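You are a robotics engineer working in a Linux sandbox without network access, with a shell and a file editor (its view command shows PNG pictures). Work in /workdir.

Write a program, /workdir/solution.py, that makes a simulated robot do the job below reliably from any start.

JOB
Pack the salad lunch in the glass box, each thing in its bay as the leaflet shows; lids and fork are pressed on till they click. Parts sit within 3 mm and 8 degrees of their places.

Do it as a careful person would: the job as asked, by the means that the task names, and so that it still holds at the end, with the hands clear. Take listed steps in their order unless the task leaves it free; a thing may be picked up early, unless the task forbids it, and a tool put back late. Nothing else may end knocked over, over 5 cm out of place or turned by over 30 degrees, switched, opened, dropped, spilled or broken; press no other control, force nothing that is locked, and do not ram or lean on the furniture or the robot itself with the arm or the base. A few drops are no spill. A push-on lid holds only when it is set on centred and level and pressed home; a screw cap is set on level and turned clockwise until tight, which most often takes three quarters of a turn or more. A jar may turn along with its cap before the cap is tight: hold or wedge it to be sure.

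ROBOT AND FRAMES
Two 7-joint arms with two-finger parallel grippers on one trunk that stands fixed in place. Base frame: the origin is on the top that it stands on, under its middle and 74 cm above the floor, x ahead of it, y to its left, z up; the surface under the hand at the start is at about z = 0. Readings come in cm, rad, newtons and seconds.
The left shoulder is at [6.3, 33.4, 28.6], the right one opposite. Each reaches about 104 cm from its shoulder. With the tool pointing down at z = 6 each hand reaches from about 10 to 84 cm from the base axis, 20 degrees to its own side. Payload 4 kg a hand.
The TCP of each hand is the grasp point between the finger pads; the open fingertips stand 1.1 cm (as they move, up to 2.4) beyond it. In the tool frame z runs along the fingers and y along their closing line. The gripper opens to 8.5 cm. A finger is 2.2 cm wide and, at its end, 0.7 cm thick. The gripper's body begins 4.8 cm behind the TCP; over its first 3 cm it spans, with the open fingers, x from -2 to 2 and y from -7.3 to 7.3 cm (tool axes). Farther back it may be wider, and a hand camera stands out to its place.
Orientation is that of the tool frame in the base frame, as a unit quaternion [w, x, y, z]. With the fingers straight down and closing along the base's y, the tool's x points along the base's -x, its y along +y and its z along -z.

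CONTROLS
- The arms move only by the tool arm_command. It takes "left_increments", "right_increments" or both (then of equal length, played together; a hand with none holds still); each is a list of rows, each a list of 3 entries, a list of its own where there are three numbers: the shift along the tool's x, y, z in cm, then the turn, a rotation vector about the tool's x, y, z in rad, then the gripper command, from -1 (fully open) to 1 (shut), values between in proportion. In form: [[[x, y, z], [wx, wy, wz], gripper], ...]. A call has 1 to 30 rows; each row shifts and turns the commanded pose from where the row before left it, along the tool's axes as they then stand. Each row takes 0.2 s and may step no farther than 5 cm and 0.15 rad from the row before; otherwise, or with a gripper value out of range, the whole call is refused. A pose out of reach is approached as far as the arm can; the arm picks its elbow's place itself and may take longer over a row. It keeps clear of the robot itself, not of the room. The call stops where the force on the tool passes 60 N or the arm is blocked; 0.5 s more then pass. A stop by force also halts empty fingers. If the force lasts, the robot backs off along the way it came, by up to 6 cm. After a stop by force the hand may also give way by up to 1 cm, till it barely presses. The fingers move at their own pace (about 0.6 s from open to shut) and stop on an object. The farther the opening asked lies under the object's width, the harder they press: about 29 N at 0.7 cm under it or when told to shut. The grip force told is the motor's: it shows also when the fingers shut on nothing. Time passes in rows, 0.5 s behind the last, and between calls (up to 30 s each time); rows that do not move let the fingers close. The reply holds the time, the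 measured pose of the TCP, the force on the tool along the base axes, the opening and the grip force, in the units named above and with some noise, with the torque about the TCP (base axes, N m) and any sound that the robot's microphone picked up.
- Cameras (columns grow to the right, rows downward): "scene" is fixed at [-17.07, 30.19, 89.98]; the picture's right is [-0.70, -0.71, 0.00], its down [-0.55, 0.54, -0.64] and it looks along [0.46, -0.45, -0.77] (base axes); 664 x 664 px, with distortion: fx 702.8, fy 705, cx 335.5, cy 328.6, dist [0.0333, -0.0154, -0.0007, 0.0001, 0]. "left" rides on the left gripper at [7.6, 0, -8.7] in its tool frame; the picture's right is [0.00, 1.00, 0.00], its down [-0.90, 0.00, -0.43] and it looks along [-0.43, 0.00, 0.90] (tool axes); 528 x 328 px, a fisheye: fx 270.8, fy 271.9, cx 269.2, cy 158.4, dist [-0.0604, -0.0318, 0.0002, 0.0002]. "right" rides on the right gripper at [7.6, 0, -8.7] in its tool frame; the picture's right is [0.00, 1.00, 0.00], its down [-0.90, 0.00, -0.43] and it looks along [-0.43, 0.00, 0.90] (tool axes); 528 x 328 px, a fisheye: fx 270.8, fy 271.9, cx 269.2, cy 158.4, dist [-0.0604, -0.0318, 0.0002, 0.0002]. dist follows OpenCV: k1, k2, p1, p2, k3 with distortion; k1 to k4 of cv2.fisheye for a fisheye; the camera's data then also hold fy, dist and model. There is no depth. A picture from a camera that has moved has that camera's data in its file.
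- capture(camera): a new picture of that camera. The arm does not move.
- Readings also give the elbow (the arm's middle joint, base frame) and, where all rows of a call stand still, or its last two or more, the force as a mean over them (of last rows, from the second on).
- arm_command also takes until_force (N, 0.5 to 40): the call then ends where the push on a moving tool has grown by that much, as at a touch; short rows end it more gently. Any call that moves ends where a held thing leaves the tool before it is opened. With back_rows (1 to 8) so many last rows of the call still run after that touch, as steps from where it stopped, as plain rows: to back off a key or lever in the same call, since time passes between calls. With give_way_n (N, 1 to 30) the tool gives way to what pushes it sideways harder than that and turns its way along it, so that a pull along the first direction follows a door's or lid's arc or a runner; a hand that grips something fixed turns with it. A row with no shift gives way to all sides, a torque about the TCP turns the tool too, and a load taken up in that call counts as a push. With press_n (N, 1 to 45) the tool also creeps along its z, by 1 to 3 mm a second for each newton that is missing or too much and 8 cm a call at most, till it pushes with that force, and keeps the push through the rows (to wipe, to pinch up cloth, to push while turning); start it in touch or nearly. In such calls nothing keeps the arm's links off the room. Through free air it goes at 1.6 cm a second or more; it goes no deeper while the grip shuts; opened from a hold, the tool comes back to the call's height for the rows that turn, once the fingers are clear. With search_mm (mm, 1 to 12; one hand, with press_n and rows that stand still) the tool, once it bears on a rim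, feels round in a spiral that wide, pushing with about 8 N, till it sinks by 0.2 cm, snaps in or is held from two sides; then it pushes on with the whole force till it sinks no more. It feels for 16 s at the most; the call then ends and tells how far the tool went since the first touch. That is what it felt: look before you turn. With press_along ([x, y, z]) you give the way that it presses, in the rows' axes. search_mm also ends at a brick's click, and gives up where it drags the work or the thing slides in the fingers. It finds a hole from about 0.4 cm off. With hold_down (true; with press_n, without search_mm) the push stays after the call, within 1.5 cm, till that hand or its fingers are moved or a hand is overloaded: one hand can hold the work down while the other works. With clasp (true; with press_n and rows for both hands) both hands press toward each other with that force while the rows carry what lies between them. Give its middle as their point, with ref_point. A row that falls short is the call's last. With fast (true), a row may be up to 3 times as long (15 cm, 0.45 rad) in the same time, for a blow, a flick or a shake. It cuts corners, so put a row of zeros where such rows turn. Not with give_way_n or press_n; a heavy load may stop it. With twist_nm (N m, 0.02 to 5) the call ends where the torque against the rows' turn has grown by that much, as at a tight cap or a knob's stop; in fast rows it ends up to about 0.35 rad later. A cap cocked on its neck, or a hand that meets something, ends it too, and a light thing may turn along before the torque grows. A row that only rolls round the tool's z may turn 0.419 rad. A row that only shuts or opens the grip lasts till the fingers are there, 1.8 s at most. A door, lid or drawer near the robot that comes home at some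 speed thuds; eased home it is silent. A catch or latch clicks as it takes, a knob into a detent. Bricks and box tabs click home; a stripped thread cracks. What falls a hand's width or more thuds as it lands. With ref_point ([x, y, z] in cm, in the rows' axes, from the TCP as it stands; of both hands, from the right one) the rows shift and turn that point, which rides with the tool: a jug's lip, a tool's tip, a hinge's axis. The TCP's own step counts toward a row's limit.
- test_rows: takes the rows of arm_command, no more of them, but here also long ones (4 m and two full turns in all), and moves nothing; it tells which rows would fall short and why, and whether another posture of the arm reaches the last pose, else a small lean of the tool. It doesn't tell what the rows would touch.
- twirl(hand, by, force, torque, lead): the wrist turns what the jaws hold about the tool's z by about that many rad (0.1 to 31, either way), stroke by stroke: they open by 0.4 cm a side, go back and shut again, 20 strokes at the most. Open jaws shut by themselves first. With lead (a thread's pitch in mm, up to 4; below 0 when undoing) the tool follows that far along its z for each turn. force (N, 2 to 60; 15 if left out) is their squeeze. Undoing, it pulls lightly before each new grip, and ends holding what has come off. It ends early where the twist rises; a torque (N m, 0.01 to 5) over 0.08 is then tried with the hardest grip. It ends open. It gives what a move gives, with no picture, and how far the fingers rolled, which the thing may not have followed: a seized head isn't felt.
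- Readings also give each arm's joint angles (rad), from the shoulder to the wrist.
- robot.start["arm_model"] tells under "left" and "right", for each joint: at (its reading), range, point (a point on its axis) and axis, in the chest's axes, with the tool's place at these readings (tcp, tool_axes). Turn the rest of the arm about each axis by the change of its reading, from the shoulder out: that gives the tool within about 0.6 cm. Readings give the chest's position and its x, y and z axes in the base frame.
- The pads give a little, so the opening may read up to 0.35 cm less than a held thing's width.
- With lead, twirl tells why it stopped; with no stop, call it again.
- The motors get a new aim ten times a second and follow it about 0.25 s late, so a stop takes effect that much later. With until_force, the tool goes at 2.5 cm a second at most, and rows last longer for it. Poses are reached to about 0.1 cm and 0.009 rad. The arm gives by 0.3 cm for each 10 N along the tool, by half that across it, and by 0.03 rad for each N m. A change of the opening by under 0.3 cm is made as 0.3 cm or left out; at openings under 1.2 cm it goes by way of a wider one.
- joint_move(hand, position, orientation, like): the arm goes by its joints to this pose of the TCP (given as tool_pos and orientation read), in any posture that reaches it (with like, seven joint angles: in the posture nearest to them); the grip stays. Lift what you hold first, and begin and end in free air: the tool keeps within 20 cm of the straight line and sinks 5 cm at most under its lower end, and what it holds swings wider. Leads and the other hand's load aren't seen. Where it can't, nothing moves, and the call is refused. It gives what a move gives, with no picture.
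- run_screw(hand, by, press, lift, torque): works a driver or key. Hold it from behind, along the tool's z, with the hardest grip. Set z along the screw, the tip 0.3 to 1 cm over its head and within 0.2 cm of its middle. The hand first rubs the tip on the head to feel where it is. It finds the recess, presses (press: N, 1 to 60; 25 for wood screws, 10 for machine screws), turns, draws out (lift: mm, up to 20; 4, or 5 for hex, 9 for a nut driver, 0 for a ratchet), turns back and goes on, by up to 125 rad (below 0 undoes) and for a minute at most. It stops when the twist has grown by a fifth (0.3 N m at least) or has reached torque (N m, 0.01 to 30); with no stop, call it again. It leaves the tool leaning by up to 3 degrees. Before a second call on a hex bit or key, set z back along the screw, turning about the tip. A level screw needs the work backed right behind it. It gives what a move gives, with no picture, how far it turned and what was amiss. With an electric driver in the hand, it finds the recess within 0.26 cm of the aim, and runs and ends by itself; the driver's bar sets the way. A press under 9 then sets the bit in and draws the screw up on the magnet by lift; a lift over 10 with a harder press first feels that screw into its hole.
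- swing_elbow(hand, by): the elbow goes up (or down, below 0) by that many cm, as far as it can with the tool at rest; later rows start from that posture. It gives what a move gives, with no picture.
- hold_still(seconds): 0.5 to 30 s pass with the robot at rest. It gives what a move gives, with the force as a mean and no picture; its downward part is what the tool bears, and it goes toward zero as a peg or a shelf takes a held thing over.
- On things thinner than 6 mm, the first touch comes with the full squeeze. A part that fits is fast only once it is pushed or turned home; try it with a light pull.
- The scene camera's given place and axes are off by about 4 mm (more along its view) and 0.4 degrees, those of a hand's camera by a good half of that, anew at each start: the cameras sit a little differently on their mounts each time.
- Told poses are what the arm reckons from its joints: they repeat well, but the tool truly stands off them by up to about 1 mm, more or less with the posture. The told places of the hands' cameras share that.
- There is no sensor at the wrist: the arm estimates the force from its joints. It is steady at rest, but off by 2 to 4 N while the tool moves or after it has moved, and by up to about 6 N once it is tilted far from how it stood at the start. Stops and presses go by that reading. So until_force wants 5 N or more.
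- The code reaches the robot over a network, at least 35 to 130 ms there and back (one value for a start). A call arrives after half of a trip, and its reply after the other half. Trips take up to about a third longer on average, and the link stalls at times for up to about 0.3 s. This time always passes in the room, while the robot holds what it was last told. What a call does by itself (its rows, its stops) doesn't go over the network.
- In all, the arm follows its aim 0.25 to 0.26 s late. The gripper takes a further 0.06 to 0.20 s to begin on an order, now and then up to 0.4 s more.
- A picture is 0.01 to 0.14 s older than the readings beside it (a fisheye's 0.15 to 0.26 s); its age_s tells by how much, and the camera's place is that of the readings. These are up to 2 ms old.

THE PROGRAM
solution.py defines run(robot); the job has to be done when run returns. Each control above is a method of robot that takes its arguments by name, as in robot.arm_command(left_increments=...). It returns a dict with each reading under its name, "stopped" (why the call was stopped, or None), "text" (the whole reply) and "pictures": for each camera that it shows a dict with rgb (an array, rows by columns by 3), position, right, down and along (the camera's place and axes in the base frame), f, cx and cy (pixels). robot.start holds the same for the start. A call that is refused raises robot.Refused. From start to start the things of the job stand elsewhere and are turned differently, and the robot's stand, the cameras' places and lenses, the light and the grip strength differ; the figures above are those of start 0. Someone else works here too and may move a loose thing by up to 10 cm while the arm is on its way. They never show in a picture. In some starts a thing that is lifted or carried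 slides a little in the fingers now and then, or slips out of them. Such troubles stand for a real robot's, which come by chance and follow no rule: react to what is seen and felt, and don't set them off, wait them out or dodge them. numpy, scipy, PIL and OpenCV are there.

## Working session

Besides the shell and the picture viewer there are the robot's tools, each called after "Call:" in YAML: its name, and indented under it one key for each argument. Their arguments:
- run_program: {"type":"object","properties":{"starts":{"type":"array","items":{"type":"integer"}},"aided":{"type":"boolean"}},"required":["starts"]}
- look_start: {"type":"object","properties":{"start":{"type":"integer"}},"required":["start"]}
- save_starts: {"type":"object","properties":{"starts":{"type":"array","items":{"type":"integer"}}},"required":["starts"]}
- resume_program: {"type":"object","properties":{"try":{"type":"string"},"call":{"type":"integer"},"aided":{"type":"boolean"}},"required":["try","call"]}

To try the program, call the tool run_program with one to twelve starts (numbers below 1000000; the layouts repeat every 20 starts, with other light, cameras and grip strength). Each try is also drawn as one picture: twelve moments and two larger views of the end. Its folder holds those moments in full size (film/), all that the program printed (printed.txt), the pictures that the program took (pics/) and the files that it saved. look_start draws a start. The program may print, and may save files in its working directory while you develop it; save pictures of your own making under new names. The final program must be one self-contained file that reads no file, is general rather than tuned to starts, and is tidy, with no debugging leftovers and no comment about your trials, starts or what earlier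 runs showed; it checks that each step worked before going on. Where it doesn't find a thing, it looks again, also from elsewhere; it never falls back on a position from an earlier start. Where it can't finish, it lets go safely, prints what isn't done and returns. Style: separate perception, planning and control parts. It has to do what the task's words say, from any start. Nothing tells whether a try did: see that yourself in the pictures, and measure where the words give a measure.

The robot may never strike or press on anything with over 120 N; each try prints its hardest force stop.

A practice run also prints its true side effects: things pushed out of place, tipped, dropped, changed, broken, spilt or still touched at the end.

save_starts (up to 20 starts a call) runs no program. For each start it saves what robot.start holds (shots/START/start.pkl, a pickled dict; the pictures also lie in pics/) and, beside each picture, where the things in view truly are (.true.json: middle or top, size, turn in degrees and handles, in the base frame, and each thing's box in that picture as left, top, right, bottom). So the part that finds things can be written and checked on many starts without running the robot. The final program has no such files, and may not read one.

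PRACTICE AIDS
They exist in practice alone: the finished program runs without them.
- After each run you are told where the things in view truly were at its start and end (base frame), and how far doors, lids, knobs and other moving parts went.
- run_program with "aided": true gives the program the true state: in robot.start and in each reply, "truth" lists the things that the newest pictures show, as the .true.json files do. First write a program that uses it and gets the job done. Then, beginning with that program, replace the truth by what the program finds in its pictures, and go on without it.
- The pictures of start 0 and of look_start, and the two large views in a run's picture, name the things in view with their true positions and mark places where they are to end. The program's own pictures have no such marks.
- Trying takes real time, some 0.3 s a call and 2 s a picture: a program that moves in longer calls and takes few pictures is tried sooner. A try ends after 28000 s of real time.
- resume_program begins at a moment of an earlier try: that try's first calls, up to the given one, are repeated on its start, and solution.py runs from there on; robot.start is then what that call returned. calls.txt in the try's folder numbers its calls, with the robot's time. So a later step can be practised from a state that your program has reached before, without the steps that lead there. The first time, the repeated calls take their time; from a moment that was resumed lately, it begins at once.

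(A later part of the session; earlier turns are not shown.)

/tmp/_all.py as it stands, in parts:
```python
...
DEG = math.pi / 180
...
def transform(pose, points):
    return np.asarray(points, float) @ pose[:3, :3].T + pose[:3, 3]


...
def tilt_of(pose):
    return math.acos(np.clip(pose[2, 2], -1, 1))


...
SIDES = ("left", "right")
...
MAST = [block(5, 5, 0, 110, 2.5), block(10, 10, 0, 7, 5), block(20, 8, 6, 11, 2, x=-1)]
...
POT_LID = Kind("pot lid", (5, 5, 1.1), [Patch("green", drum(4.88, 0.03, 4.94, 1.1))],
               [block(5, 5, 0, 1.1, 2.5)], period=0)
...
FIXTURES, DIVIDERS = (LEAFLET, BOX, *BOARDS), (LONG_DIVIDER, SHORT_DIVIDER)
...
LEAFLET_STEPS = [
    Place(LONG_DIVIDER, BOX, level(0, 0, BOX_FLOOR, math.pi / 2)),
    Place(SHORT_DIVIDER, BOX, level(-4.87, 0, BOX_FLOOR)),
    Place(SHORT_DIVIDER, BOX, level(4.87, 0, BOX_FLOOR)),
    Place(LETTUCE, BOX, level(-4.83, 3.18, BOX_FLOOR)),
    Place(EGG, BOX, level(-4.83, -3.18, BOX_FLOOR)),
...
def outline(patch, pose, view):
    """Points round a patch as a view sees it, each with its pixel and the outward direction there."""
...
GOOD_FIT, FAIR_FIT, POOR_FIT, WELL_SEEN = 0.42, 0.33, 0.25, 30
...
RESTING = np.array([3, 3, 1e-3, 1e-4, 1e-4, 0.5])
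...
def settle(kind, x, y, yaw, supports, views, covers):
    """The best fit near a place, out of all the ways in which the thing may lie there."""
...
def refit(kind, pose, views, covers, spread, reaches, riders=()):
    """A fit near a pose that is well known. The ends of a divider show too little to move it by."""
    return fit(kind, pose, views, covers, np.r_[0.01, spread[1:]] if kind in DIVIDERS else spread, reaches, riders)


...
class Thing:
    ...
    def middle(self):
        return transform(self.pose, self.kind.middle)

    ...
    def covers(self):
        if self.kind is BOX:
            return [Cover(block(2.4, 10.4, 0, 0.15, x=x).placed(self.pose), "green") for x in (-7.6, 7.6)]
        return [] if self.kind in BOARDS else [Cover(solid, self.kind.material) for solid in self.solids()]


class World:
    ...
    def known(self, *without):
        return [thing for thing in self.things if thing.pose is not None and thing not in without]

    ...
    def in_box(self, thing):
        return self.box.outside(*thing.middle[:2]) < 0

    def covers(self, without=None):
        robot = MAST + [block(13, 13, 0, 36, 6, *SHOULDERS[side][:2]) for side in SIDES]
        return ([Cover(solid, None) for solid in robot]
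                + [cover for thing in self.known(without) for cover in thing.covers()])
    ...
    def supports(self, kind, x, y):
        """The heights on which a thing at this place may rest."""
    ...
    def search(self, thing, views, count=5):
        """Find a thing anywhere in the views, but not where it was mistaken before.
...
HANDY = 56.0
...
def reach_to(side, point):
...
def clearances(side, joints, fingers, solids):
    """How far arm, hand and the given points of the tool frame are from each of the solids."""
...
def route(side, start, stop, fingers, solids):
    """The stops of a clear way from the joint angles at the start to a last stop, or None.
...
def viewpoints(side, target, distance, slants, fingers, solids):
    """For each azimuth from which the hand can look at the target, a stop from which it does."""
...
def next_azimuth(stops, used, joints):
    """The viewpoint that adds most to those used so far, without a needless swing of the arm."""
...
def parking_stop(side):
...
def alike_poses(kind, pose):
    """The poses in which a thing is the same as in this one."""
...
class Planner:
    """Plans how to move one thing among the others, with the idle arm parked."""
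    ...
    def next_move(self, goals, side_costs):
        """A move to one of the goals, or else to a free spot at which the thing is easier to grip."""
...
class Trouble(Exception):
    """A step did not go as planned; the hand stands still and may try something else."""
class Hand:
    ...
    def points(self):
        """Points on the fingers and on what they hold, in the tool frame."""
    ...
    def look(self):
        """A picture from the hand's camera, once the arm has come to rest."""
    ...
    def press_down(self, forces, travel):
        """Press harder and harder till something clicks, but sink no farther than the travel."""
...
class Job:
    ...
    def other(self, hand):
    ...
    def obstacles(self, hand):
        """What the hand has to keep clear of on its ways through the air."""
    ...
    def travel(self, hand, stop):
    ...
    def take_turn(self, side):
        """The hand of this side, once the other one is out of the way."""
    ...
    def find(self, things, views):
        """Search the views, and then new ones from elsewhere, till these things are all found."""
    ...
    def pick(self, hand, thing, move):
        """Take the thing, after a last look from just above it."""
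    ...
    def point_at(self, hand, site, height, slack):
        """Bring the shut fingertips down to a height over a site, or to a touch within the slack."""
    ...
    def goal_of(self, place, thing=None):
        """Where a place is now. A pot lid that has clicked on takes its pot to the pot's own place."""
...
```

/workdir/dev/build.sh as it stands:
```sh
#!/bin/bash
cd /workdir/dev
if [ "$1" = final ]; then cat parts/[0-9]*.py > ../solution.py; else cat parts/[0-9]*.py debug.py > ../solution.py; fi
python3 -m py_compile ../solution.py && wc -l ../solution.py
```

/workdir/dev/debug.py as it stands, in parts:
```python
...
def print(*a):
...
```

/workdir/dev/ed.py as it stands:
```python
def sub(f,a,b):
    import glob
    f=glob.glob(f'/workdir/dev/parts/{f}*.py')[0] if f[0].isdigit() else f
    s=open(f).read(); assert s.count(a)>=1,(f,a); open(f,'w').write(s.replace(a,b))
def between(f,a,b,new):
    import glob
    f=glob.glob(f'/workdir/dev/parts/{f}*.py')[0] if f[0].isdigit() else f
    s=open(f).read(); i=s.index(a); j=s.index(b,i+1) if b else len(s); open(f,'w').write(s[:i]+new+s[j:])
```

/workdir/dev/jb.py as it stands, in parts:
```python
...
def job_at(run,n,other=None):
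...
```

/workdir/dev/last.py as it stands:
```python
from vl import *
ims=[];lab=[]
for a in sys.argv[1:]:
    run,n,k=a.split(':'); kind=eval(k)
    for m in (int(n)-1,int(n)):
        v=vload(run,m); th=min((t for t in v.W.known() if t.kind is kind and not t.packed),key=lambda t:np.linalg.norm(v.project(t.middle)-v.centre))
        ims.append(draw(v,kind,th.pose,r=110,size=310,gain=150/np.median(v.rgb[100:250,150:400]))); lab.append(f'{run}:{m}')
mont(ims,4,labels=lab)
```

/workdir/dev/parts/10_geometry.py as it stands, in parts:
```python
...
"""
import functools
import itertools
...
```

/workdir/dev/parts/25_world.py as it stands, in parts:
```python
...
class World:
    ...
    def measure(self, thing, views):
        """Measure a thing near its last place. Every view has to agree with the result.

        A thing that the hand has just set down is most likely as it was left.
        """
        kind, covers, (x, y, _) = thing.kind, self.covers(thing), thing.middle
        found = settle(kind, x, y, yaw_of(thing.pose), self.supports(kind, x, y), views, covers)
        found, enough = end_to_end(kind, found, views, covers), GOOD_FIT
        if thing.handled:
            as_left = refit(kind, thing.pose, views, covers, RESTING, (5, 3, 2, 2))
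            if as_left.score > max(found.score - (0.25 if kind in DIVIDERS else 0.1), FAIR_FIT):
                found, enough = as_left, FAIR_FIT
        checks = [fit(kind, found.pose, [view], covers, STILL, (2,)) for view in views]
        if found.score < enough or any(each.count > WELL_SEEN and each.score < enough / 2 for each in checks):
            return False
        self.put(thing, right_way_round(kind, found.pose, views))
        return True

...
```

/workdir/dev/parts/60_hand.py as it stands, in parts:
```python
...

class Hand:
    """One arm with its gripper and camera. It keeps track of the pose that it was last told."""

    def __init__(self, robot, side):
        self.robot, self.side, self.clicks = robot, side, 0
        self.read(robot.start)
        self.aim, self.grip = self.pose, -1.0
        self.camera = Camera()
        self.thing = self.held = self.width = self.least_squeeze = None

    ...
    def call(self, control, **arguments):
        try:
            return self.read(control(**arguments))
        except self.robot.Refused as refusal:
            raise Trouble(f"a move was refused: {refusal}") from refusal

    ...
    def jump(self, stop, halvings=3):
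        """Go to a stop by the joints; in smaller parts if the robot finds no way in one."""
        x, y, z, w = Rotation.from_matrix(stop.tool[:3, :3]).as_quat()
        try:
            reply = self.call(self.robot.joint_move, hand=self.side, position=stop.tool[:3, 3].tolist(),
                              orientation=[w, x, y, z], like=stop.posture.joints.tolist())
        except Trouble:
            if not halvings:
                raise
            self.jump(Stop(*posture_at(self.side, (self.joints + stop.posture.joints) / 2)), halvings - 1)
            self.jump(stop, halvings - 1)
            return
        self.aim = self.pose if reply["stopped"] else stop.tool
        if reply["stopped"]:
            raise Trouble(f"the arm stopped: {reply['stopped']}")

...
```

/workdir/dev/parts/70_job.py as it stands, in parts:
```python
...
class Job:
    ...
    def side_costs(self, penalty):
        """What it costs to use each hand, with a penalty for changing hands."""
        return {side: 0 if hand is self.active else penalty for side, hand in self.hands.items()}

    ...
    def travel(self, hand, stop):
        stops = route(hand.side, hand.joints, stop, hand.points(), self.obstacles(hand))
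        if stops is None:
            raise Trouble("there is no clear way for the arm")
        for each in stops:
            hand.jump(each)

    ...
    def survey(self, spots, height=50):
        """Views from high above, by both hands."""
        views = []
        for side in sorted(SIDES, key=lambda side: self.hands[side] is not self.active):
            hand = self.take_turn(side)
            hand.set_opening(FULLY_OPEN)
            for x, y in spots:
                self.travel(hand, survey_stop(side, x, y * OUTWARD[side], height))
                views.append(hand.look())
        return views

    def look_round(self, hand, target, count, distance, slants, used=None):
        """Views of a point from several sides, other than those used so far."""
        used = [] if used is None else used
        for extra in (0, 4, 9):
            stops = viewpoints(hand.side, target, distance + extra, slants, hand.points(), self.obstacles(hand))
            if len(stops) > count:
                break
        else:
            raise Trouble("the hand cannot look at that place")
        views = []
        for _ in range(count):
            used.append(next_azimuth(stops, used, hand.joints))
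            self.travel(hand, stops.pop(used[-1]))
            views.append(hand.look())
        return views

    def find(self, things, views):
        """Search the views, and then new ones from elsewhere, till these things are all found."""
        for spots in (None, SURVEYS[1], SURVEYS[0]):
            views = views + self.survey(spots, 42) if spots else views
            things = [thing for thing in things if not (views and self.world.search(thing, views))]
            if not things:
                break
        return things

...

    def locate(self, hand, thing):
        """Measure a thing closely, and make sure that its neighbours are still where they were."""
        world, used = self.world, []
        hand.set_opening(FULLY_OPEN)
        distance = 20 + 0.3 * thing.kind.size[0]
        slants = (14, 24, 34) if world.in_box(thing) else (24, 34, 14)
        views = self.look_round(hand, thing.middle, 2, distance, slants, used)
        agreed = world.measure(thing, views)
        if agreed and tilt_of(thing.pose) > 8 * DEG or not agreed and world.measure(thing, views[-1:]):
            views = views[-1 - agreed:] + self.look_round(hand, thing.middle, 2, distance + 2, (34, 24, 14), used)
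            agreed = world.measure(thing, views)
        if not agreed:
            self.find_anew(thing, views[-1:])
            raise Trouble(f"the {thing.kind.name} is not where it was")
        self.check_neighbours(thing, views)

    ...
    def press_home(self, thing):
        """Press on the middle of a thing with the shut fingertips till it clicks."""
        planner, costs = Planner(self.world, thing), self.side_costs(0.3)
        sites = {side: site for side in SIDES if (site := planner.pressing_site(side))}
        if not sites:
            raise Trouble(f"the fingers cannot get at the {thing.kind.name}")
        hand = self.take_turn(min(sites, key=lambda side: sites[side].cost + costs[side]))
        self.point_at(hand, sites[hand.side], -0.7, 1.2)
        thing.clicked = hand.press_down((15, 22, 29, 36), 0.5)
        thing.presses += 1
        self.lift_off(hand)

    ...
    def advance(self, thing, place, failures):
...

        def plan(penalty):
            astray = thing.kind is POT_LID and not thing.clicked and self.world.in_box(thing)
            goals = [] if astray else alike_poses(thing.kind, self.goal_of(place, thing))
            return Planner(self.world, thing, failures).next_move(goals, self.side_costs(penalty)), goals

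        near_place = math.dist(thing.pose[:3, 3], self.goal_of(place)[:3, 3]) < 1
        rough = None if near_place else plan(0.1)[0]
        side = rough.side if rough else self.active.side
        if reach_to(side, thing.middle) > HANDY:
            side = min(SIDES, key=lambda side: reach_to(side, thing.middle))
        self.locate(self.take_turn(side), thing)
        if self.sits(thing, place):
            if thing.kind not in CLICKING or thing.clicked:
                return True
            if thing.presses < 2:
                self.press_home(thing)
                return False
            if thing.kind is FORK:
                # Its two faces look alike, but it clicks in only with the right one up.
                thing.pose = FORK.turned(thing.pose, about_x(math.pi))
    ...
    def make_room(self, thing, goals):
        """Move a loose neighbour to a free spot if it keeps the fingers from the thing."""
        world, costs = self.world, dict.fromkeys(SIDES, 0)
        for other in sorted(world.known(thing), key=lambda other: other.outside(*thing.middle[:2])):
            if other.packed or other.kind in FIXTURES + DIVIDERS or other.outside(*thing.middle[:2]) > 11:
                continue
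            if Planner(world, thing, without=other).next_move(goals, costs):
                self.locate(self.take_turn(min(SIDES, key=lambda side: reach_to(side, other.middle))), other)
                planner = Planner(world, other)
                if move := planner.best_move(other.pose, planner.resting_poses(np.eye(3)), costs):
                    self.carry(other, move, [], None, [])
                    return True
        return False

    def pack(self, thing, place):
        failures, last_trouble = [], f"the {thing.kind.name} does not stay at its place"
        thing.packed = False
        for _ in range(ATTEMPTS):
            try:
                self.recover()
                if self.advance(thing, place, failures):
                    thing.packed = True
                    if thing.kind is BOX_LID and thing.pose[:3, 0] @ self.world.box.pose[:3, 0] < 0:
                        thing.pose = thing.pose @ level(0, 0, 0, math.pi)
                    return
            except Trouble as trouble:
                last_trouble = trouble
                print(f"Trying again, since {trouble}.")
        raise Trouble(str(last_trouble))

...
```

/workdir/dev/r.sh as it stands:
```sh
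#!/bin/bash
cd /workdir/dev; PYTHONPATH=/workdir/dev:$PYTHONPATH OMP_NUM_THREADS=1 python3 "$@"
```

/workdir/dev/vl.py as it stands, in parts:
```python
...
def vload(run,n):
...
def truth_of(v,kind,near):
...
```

```bash
cd /workdir/dev; ./r.sh fin.py 029; cd ../runs; for s in 23 27 30 32 33 35 38 39; do echo "== $s"; grep -hE ">>|blocked" 029_start$s/log.txt | cut -c1-110 | grep -v "is packed"; done; echo; awk '/measure pot lid/{f=1} f' 029_start31/log.txt | cut -c1-150 | head -32; echo;  awk '/measure pot lid/{f=1} f' 029_start34/log.txt | cut -c1-150 | grep -v "touch\|follow\|heard" | sed -n '8,22p'
```

```text
start23 lond 0.00 shod 0.03 shod 0.03 letl 0.10 egge 0.22 drep 0.12 bacp 0.13 potl 0.12 potl 0.13 boxl 0.00 forf 0.00
start27 lond 0.00 shod 0.04 shod 0.04 letl 0.07 egge 0.07 drep 0.16 bacp 0.16 potl 0.16 potl 0.16 boxl 0.00 forf 0.00
start30 lond 0.00 shod 0.10 shod 0.13 letl 0.04 egge 0.17 drep 0.19 bacp 0.07 potl 0.19 potl 0.07 boxl 0.00 forf 0.00
start31 lond 0.00 shod 0.05 shod 0.05 letl 0.08 egge 0.13 drep 1.20* t80 bacp 0.30* potl 0.75* t80
start32 lond 0.00 shod 0.04 shod 0.07 letl 0.13 egge 0.06 drep 0.10 bacp 0.04 potl 0.10 potl 0.04 boxl 0.00 forf 0.00
start33 lond 0.00 shod 0.10 shod 0.03 letl 0.04 egge 0.18 drep 0.11 bacp 0.14 potl 0.11 potl 0.07 boxl 0.00 forf 0.00
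start34 lond 0.00 shod 0.11 shod 0.03 letl 0.08 egge 0.17 drep 0.13 bacp 0.12 potl 0.13
start35 lond 0.00 shod 0.03 shod 0.08 letl 0.05 egge 0.08 drep 0.13 bacp 0.06 potl 0.13 potl 0.06 boxl 0.00 forf 0.00
start38 lond 0.00 shod 0.04 shod 0.06 letl 0.08 egge 0.09 drep 0.13 bacp 0.08 potl 0.13 potl 0.08 boxl 0.00 forf 0.00
start39 lond 0.00 shod 0.07 shod 0.09 letl 0.04 egge 0.08 drep 0.02 bacp 0.14 potl 0.02 potl 0.14 boxl 0.00 forf 0.00
== 23
== 27
#253 >> Trying again, since the egg has moved.
#261 >> Trying again, since the egg is not where it was.
== 30
#353 >> Trying again, since the pot lid cannot be gripped where it is.
== 32
== 33
#176 >> Trying again, since the lettuce has moved.
== 35
== 38
== 39

#408 measure pot lid True [78, 79] (0.74, 109) [ 15.35 -20.54   0.55] err [-0.05 -0.04 -0.05] y-0 t0/0
#408 plan pot lid left  w4.9 final cost 0.0+0.0+0.8 lean 0/0 open 6.9/5.6 1.7s
#416   grip True 4.95 30.7 last look 80 (0.51, 78) err [-0.04 -0.08 -0.05] y-0 t0/0
#422   follow glass box True [81] (0.51, 78) err [ 0.03  0.06 -0.05] y0 t0/0
#425     touch [0.05 0.01 0.71] z 5.74
#425   let go off [0.05 0.01 0.11] 4.95 31.2
#435 measure pot lid True [82, 83] (0.72, 56) [28.83  6.82  3.85] err [ 0.03 -0.08 -0.15] y-0 t0/0
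#439     touch [-0.02  0.05  0.53] z 6.90
#441   ! arm_command heard: snap
#441   press True [28.85  6.77  6.71]
#450 measure pot lid True [84, 85] (0.7, 44) [28.83  6.88  4.21] err [ 0.03 -0.02  0.31] y0 t28/0
#456 measure pot lid True [84, 85, 86, 87] (0.63, 91) [28.81  6.87  4.21] err [ 0.01 -0.03  0.31] y0 t28/0
#456 plan pot lid left  w4.9 final cost 0.0+2.0+0.9 lean 28/0 open 5.5/5.6 6.7s
#464   grip True 4.95 30.4 last look 88 (0.14, 3) err [ 0.01 -0.03  0.31] y0 t28/0
#470   follow glass box True [89] (0.39, 93) err [ 0.03  0.07 -0.05] y1 t0/1
#472     touch [-0.08  0.22  1.18] z 8.41
#473     touch [-0.08  0.11  0.94] z 8.17
#476     touch [ 0.06 -0.05  0.2 ] z 5.23
#476   let go off [ 0.03  0.13 -0.4 ] 4.95 31.0
#486 measure pot lid True [90, 91] (0.66, 39) [29.37  6.8   3.28] err [-0.03 -0.    0.08] y-0 t78/80
#492 measure pot lid True [90, 91, 92, 93] (0.75, 87) [29.37  6.79  3.28] err [-0.03 -0.01  0.08] y-0 t102/80
#492 plan pot lid None 0.6s
#492 >> Trying again, since the pot lid cannot be gripped where it is.
#492 plan pot lid None 0.6s
#499 measure pot lid True [94, 95] (0.4, 59) [29.33  6.85  3.28] err [-0.07  0.05  0.08] y-0 t102/80
#505 measure pot lid True [94, 95, 96, 97] (0.7, 65) [29.34  6.85  3.28] err [-0.06  0.05  0.08] y-0 t102/80
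#505 plan pot lid None 0.6s
#505 >> Trying again, since the pot lid cannot be gripped where it is.
#505 plan pot lid None 0.6s
#512 measure pot lid True [98, 99] (0.67, 43) [29.34  6.82  3.28] err [-0.06  0.02  0.08] y-0 t102/80
#518 measure pot lid True [98, 99, 100, 101] (0.75, 80) [29.35  6.83  3.28] err [-0.05  0.03  0.08] y-0 t78/80
#518 plan pot lid None 5.6s

#467 >> Trying again, since a move was refused: it found no way there; nothing moved.
#473 >> Trying again, since a move was refused: it found no way there; nothing moved.
#478 >> Trying again, since a move was refused: it found no way there; nothing moved.
#483 >> Trying again, since a move was refused: it found no way there; nothing moved.
#488 >> Trying again, since a move was refused: it found no way there; nothing moved.
#493 >> Trying again, since a move was refused: it found no way there; nothing moved.
#498 >> Trying again, since a move was refused: it found no way there; nothing moved.
#503 >> Trying again, since a move was refused: it found no way there; nothing moved.
#508 >> Trying again, since a move was refused: it found no way there; nothing moved.
#513 >> Trying again, since a move was refused: it found no way there; nothing moved.
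#518 >> Trying again, since a move was refused: it found no way there; nothing moved.
#523 >> Trying again, since a move was refused: it found no way there; nothing moved.
#528 >> Trying again, since a move was refused: it found no way there; nothing moved.
#533 >> Trying again, since a move was refused: it found no way there; nothing moved.
#538 >> Trying again, since a move was refused: it found no way there; nothing moved.
```

```bash
cd /workdir/runs; grep -B5 -A5 "#353 >>" 029_start30/log.txt | cut -c1-150;  awk '/measure pot lid/{f=1} f' 029_start34/log.txt | cut -c1-150 | grep -v "touch\|follow\|heard" | sed -n '5,8p'; sed -n '456,474p' 029_start34/calls.txt | tr '\n' ';'; cd ../dev; ./r.sh last.py 029_start31:85:POT_LID 029_start31:87:POT_LID
```

```text
#337   let go off [ 0.02 -0.01  0.11] 4.92 28.7
#347 measure pot lid True [63, 64] (0.73, 54) [28.1  -3.48  4.01] err [0.   0.02 0.01] y0 t25/0
#353 measure pot lid True [63, 64, 65, 66] (0.74, 101) [28.09 -3.47  4.01] err [-0.01  0.03  0.01] y0 t25/0
#353 plan pot lid None 5.8s
#353 PUSH None 1.5s
#353 >> Trying again, since the pot lid cannot be gripped where it is.
#360 measure pot lid True [67, 68] (0.69, 48) [28.13 -3.49  4.01] err [0.03 0.01 0.01] y0 t25/0
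#366 measure pot lid True [67, 68, 69, 70] (0.8, 112) [28.09 -3.49  3.9 ] err [-0.01  0.01 -0.1 ] y0 t0/0
#370     touch [ 0.02 -0.04  0.5 ] z 6.92
#372   ! arm_command heard: snap
#372   press True [28.1  -3.61  6.73]
#444 measure pot lid True [81, 82] (0.57, 49) [25.53  1.03  3.85] err [ 0.03 -0.17 -0.15] y0 t0/0
#450   press True [25.58  0.93  6.78]
#459 measure pot lid True [83, 84] (0.68, 44) [25.48  1.04  3.85] err [-0.02 -0.16 -0.05] y0 t0/0
#467 >> Trying again, since a move was refused: it found no way there; nothing moved.
456 936.7 s capture;457 942.9 s joint_move;458 944.0 s hold_still;459 944.0 s capture;460 948.5 s arm_command;461 951.7 s joint_move;462 957.7 s joint_move;463 959.5 s joint_move;464 963.9 s arm_command;465 966.0 s joint_move;466 970.6 s arm_command;467 975.1 s arm_command;468 979.7 s arm_command;469 984.4 s arm_command;470 989.1 s arm_command;471 993.7 s arm_command;472 998.3 s arm_command;473 1002.9 s arm_command;474 1007.5 s arm_command;
```

View /tmp/m.png

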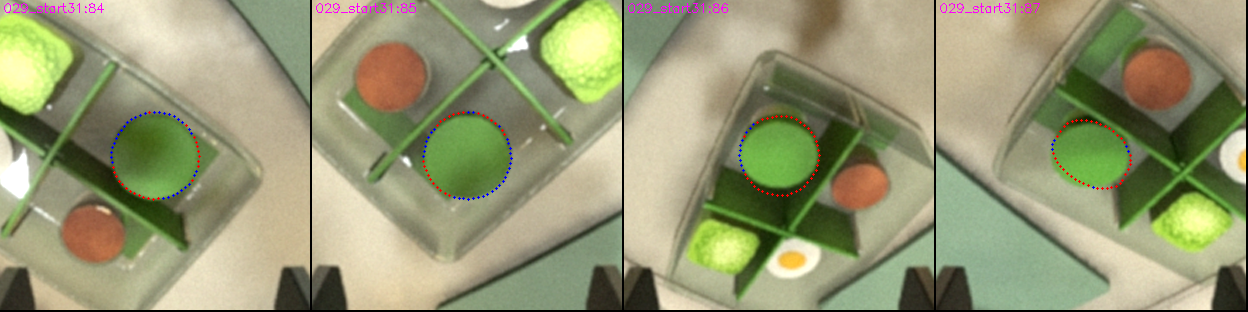

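```bash
cd /workdir/dev; cat > t25.py <<'E'
from vl import *
import re
for run in sorted(glob.glob('/workdir/runs/02[89]_*')):
    r=run.split('/')[-1]; out=[]; seen=set()
    for l in open(run+'/log.txt'):
        m=re.search(r'measure pot lid \w+ \[(\d+), (\d+)\]',l)
        if not m: continue
        V=[vload(r,int(m[k])) for k in (1,2)]; W=V[0].W
        th=[t for t in W.known() if t.kind is POT_LID and not t.packed and W.in_box(t)]
        if not th or tilt_of(th[0].pose)>.05: continue
        th=th[0]; cov=W.covers(th); x,y,_=th.middle; t=truth_of(V[0],POT_LID,th.middle) or truth_of(V[1],POT_LID,th.middle)
        f=settle(POT_LID,x,y,0,W.supports(POT_LID,x,y),V,cov); a=refit(POT_LID,th.pose,V,cov,RESTING,(5,3,2,2))
        e=transform(a.pose,POT_LID.middle)-t['centre'] if t else 0
        out.append(f"{a.score:.2f}/{a.count}"+(f"|{f.score:.2f}t{tilt_of(f.pose)/DEG:.0f}" if tilt_of(f.pose)>.02 else '')+(f"[T{t['tilt']}]" if t and t['tilt'] else ''))
    print(r,' '.join(out))
E
./r.sh t25.py
```

```text
028_start21 0.72/59 0.75/62 0.63/48|0.71t25
028_start22 0.69/53|0.76t24 0.67/47 0.76/58 0.74/70
028_start23 0.71/48
028_start24 0.67/44 0.77/62 0.61/54
028_start26 0.78/57 0.77/65 0.74/64 0.73/75
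028_start27 0.57/71|0.77t17[T16] 0.56/45|0.73t17[T18] 0.57/50|0.76t16[T16] 0.53/44|0.77t16[T16] 0.61/59|0.76t24[T20] 0.53/36|0.73t16[T20] 0.66/75|0.80t15[T19] 0.58/67|0.78t28[T29] 0.62/42|0.71t19[T20] 0.64/77|0.81t20[T22] 0.64/57|0.73t23[T21] 0.54/67|0.77t31[T31]
028_start28 0.72/71 0.75/69 0.72/58 0.71/59
028_start29 0.69/76|0.78t33 0.73/47
028_start36 0.76/69 0.74/65 0.66/60|0.69t26 0.62/53|0.69t28 0.71/58|0.76t23
028_start37 0.65/39|0.72t8 0.63/58
029_start23 0.72/60|0.78t8 0.73/61 0.75/67 0.66/47
029_start27 0.77/67 0.73/71 0.68/72 0.65/45 0.59/38
029_start30 0.59/42|0.72t25 0.71/58 0.60/59 0.63/44|0.73t19 0.60/42|0.68t26 0.67/71
029_start31 0.67/56 0.58/48|0.68t28 0.14/30|0.66t78[T80]
029_start32 0.60/47|0.73t19 0.72/45 0.68/50|0.72t20 0.59/48 0.65/51|0.66t32 0.68/61
029_start33 0.76/57 0.70/59 0.75/52 0.75/67
029_start34 0.54/47 0.70/47
029_start35 0.70/44 0.64/58|0.73t30 0.74/70 0.79/74
029_start38 0.65/42 0.73/46 0.73/53 0.79/67
029_start39 0.70/61|0.78t23 0.71/60 0.80/74 0.65/45|0.72t22 0.69/40|0.76t9
```

```bash
cd /workdir/dev; cat > /tmp/e.py <<'E'
from ed import *
sub('25','''        A thing that the hand has just set down is most likely as it was left.
''','''        A thing that the hand has just set down or pressed home is most likely as it was left, all the
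        more so where other green things hide much of its outline.
''')
sub('25','''        if thing.handled:
''','''        if thing.handled or thing.clicked:
''')
sub('25','''            if as_left.score > max(found.score - (0.25 if kind in DIVIDERS else 0.1), FAIR_FIT):
''','''            trust = 1.0 if thing.clicked else 0.25 if kind.material == "green" else 0.1
            if as_left.score > max(found.score - trust, FAIR_FIT):
''')
sub('70','''        self.point_at(hand, sites[hand.side], -0.7, 1.2)
        thing.clicked = hand.press_down((15, 22, 29, 36), 0.5)
        thing.presses += 1
''','''        thing.presses, thing.handled = thing.presses + 1, False
        self.point_at(hand, sites[hand.side], -0.7, 0.85 if thing.kind is POT_LID else 1.2)
        thing.clicked = hand.press_down((15, 22, 29, 36), 0.5)
''')
sub('60','''class Hand:''','''class NoWay(Trouble):
    """An arm cannot get to where it was to go."""


class Hand:''')
sub('60','raise Trouble(f"a move was refused: {refusal}") from refusal','raise NoWay(f"a move was refused: {refusal}") from refusal')
sub('60','''        except Trouble:
            if not halvings:''','''        except NoWay:
            if not halvings:''')
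sub('60','self.robot, self.side, self.clicks = robot, side, 0','self.robot, self.side, self.clicks, self.balks = robot, side, 0, 0')
sub('70','raise Trouble("there is no clear way for the arm")','raise NoWay("there is no clear way for the arm")')
sub('70','''        """What it costs to use each hand, with a penalty for changing hands."""
        return {side: 0 if hand is self.active else penalty for side, hand in self.hands.items()}''','''        """What it costs to use each hand, with a penalty for changing hands and one for finding no way."""
        return {side: penalty * (hand is not self.active) + 2 * hand.balks for side, hand in self.hands.items()}''')
between('70','        else:\n            raise Trouble("the hand cannot look','    def find(','''        views = []
        while stops and len(views) < count:
            used.append(next_azimuth(stops, used, hand.joints))
            with contextlib.suppress(NoWay):
                self.travel(hand, stops.pop(used[-1]))
                views.append(hand.look())
        if len(views) < count:
            raise NoWay("the hand cannot look at that place")
        return views

''')
sub('10','import functools','import contextlib\nimport functools')
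sub('70','''        side = rough.side if rough else self.active.side
        if reach_to(side, thing.middle) > HANDY:
            side = min(SIDES, key=lambda side: reach_to(side, thing.middle))
        self.locate(self.take_turn(side), thing)
''','''        self.locate(self.looker(thing, rough.side if rough else self.active.side), thing)
''')
sub('70','''self.locate(self.take_turn(min(SIDES, key=lambda side: reach_to(side, other.middle))), other)''','''self.locate(self.looker(other, self.active.side), other)''')
sub('70','''    def locate(self, hand, thing):''','''    def looker(self, thing, preferred):
        """The hand with which to look at a thing."""
        def cost(side):
            return self.hands[side].balks, max(reach_to(side, thing.middle), HANDY), side != preferred
        return self.take_turn(min(SIDES, key=cost))

    def locate(self, hand, thing):''')
sub('70','''        thing.packed = False
''','''        thing.packed = False
        for hand in self.hands.values():
            hand.balks = 0
''')
sub('70','''                last_trouble = trouble
''','''                last_trouble = trouble
                self.active.balks += isinstance(trouble, NoWay)
''')
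E
python3 - < /tmp/e.py; ./build.sh; cat > t26.py <<'E'
from jb import *
J,v=job_at('029_start34',84); W=J.world
th=[t for t in W.known() if t.kind is POT_LID and t.middle[0]<10][0]; print(th.middle,tilt_of(th.pose))
[t for t in W.known() if t.kind is POT_LID and t.middle[0]>10][0].packed=True
goals=alike_poses(POT_LID,J.goal_of(LEAFLET_STEPS[8]))
for c in (dict(left=0,right=.1),dict(left=2,right=0)):
    m=Planner(W,th).next_move(goals,c); print(m and (m.side,m.pick.tool[:3,2],m.goal[:3,3],m.grasp.cost,m.pick.cost,m.pick.high.posture.joints))
for side in SIDES:
    h=J.hands[side]; o=J.other(h); o.joints=parking_stop(o.side).posture.joints; o.pose=parking_stop(o.side).tool; h.joints=parking_stop(side).posture.joints
    for extra in (0,4,9):
        S=viewpoints(side,th.middle,21.5+extra,(24,34,14),h.points(),J.obstacles(h)); print(side,extra,len(S))
        for a,s in list(S.items())[:6]: print('   ',round(a/DEG),s.tool[:3,3],s.posture.joints,clearances(side,s.posture.joints,h.points(),MAST).min().round(1),route(side,h.joints,s,h.points(),J.obstacles(h)) is not None)
        if len(S)>2: break
E
./r.sh t26.py
```

```text
2285 ../solution.py
[ -0.457 -22.421   0.55 ] 6.769786293268659e-07
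('left', array([ 0.,  0., -1.]), array([25.372,  7.421,  3.301]), 0.0, 0.7, array([ 2.134,  0.905,  0.909,  1.342, -0.717,  1.234, -2.267]))
('left', array([ 0.,  0., -1.]), array([25.372,  7.421,  3.301]), 0.0, 0.7, array([ 2.134,  0.905,  0.909,  1.342, -0.717,  1.234, -2.267]))
left 0 3
    -40 [ -2.173 -20.981  12.236] [ 2.191  0.724  0.525  1.584 -0.106  0.77   2.105] 2.3 False
    -20 [ -2.562 -21.655  12.236] [ 2.163  0.789  0.489  1.432 -0.055  0.95   1.712] 3.4 False
    0 [ -2.697 -22.421  12.236] [ 2.109  0.862  0.456  1.262 -0.057  1.138  1.379] 3.3 True
right 0 5
    -100 [ -0.068 -20.215  12.236] [ 1.775  0.194  0.     2.484 -0.16   0.747 -0.246] 3.8 True
    -80 [ -0.846 -20.215  12.236] [ 1.941  0.213 -0.     2.453 -0.082  0.769 -0.128] 4.0 True
    -60 [ -1.577 -20.481  12.236] [ 2.107  0.22   0.     2.442 -0.005  0.777 -0.008] 6.0 True
    -40 [ -2.173 -20.981  12.236] [2.273 0.215 0.    2.45  0.071 0.771 0.112] 9.5 True
    -20 [ -2.562 -21.655  12.236] [ 2.439  0.197 -0.     2.478  0.149  0.751  0.23 ] 11.8 True
```

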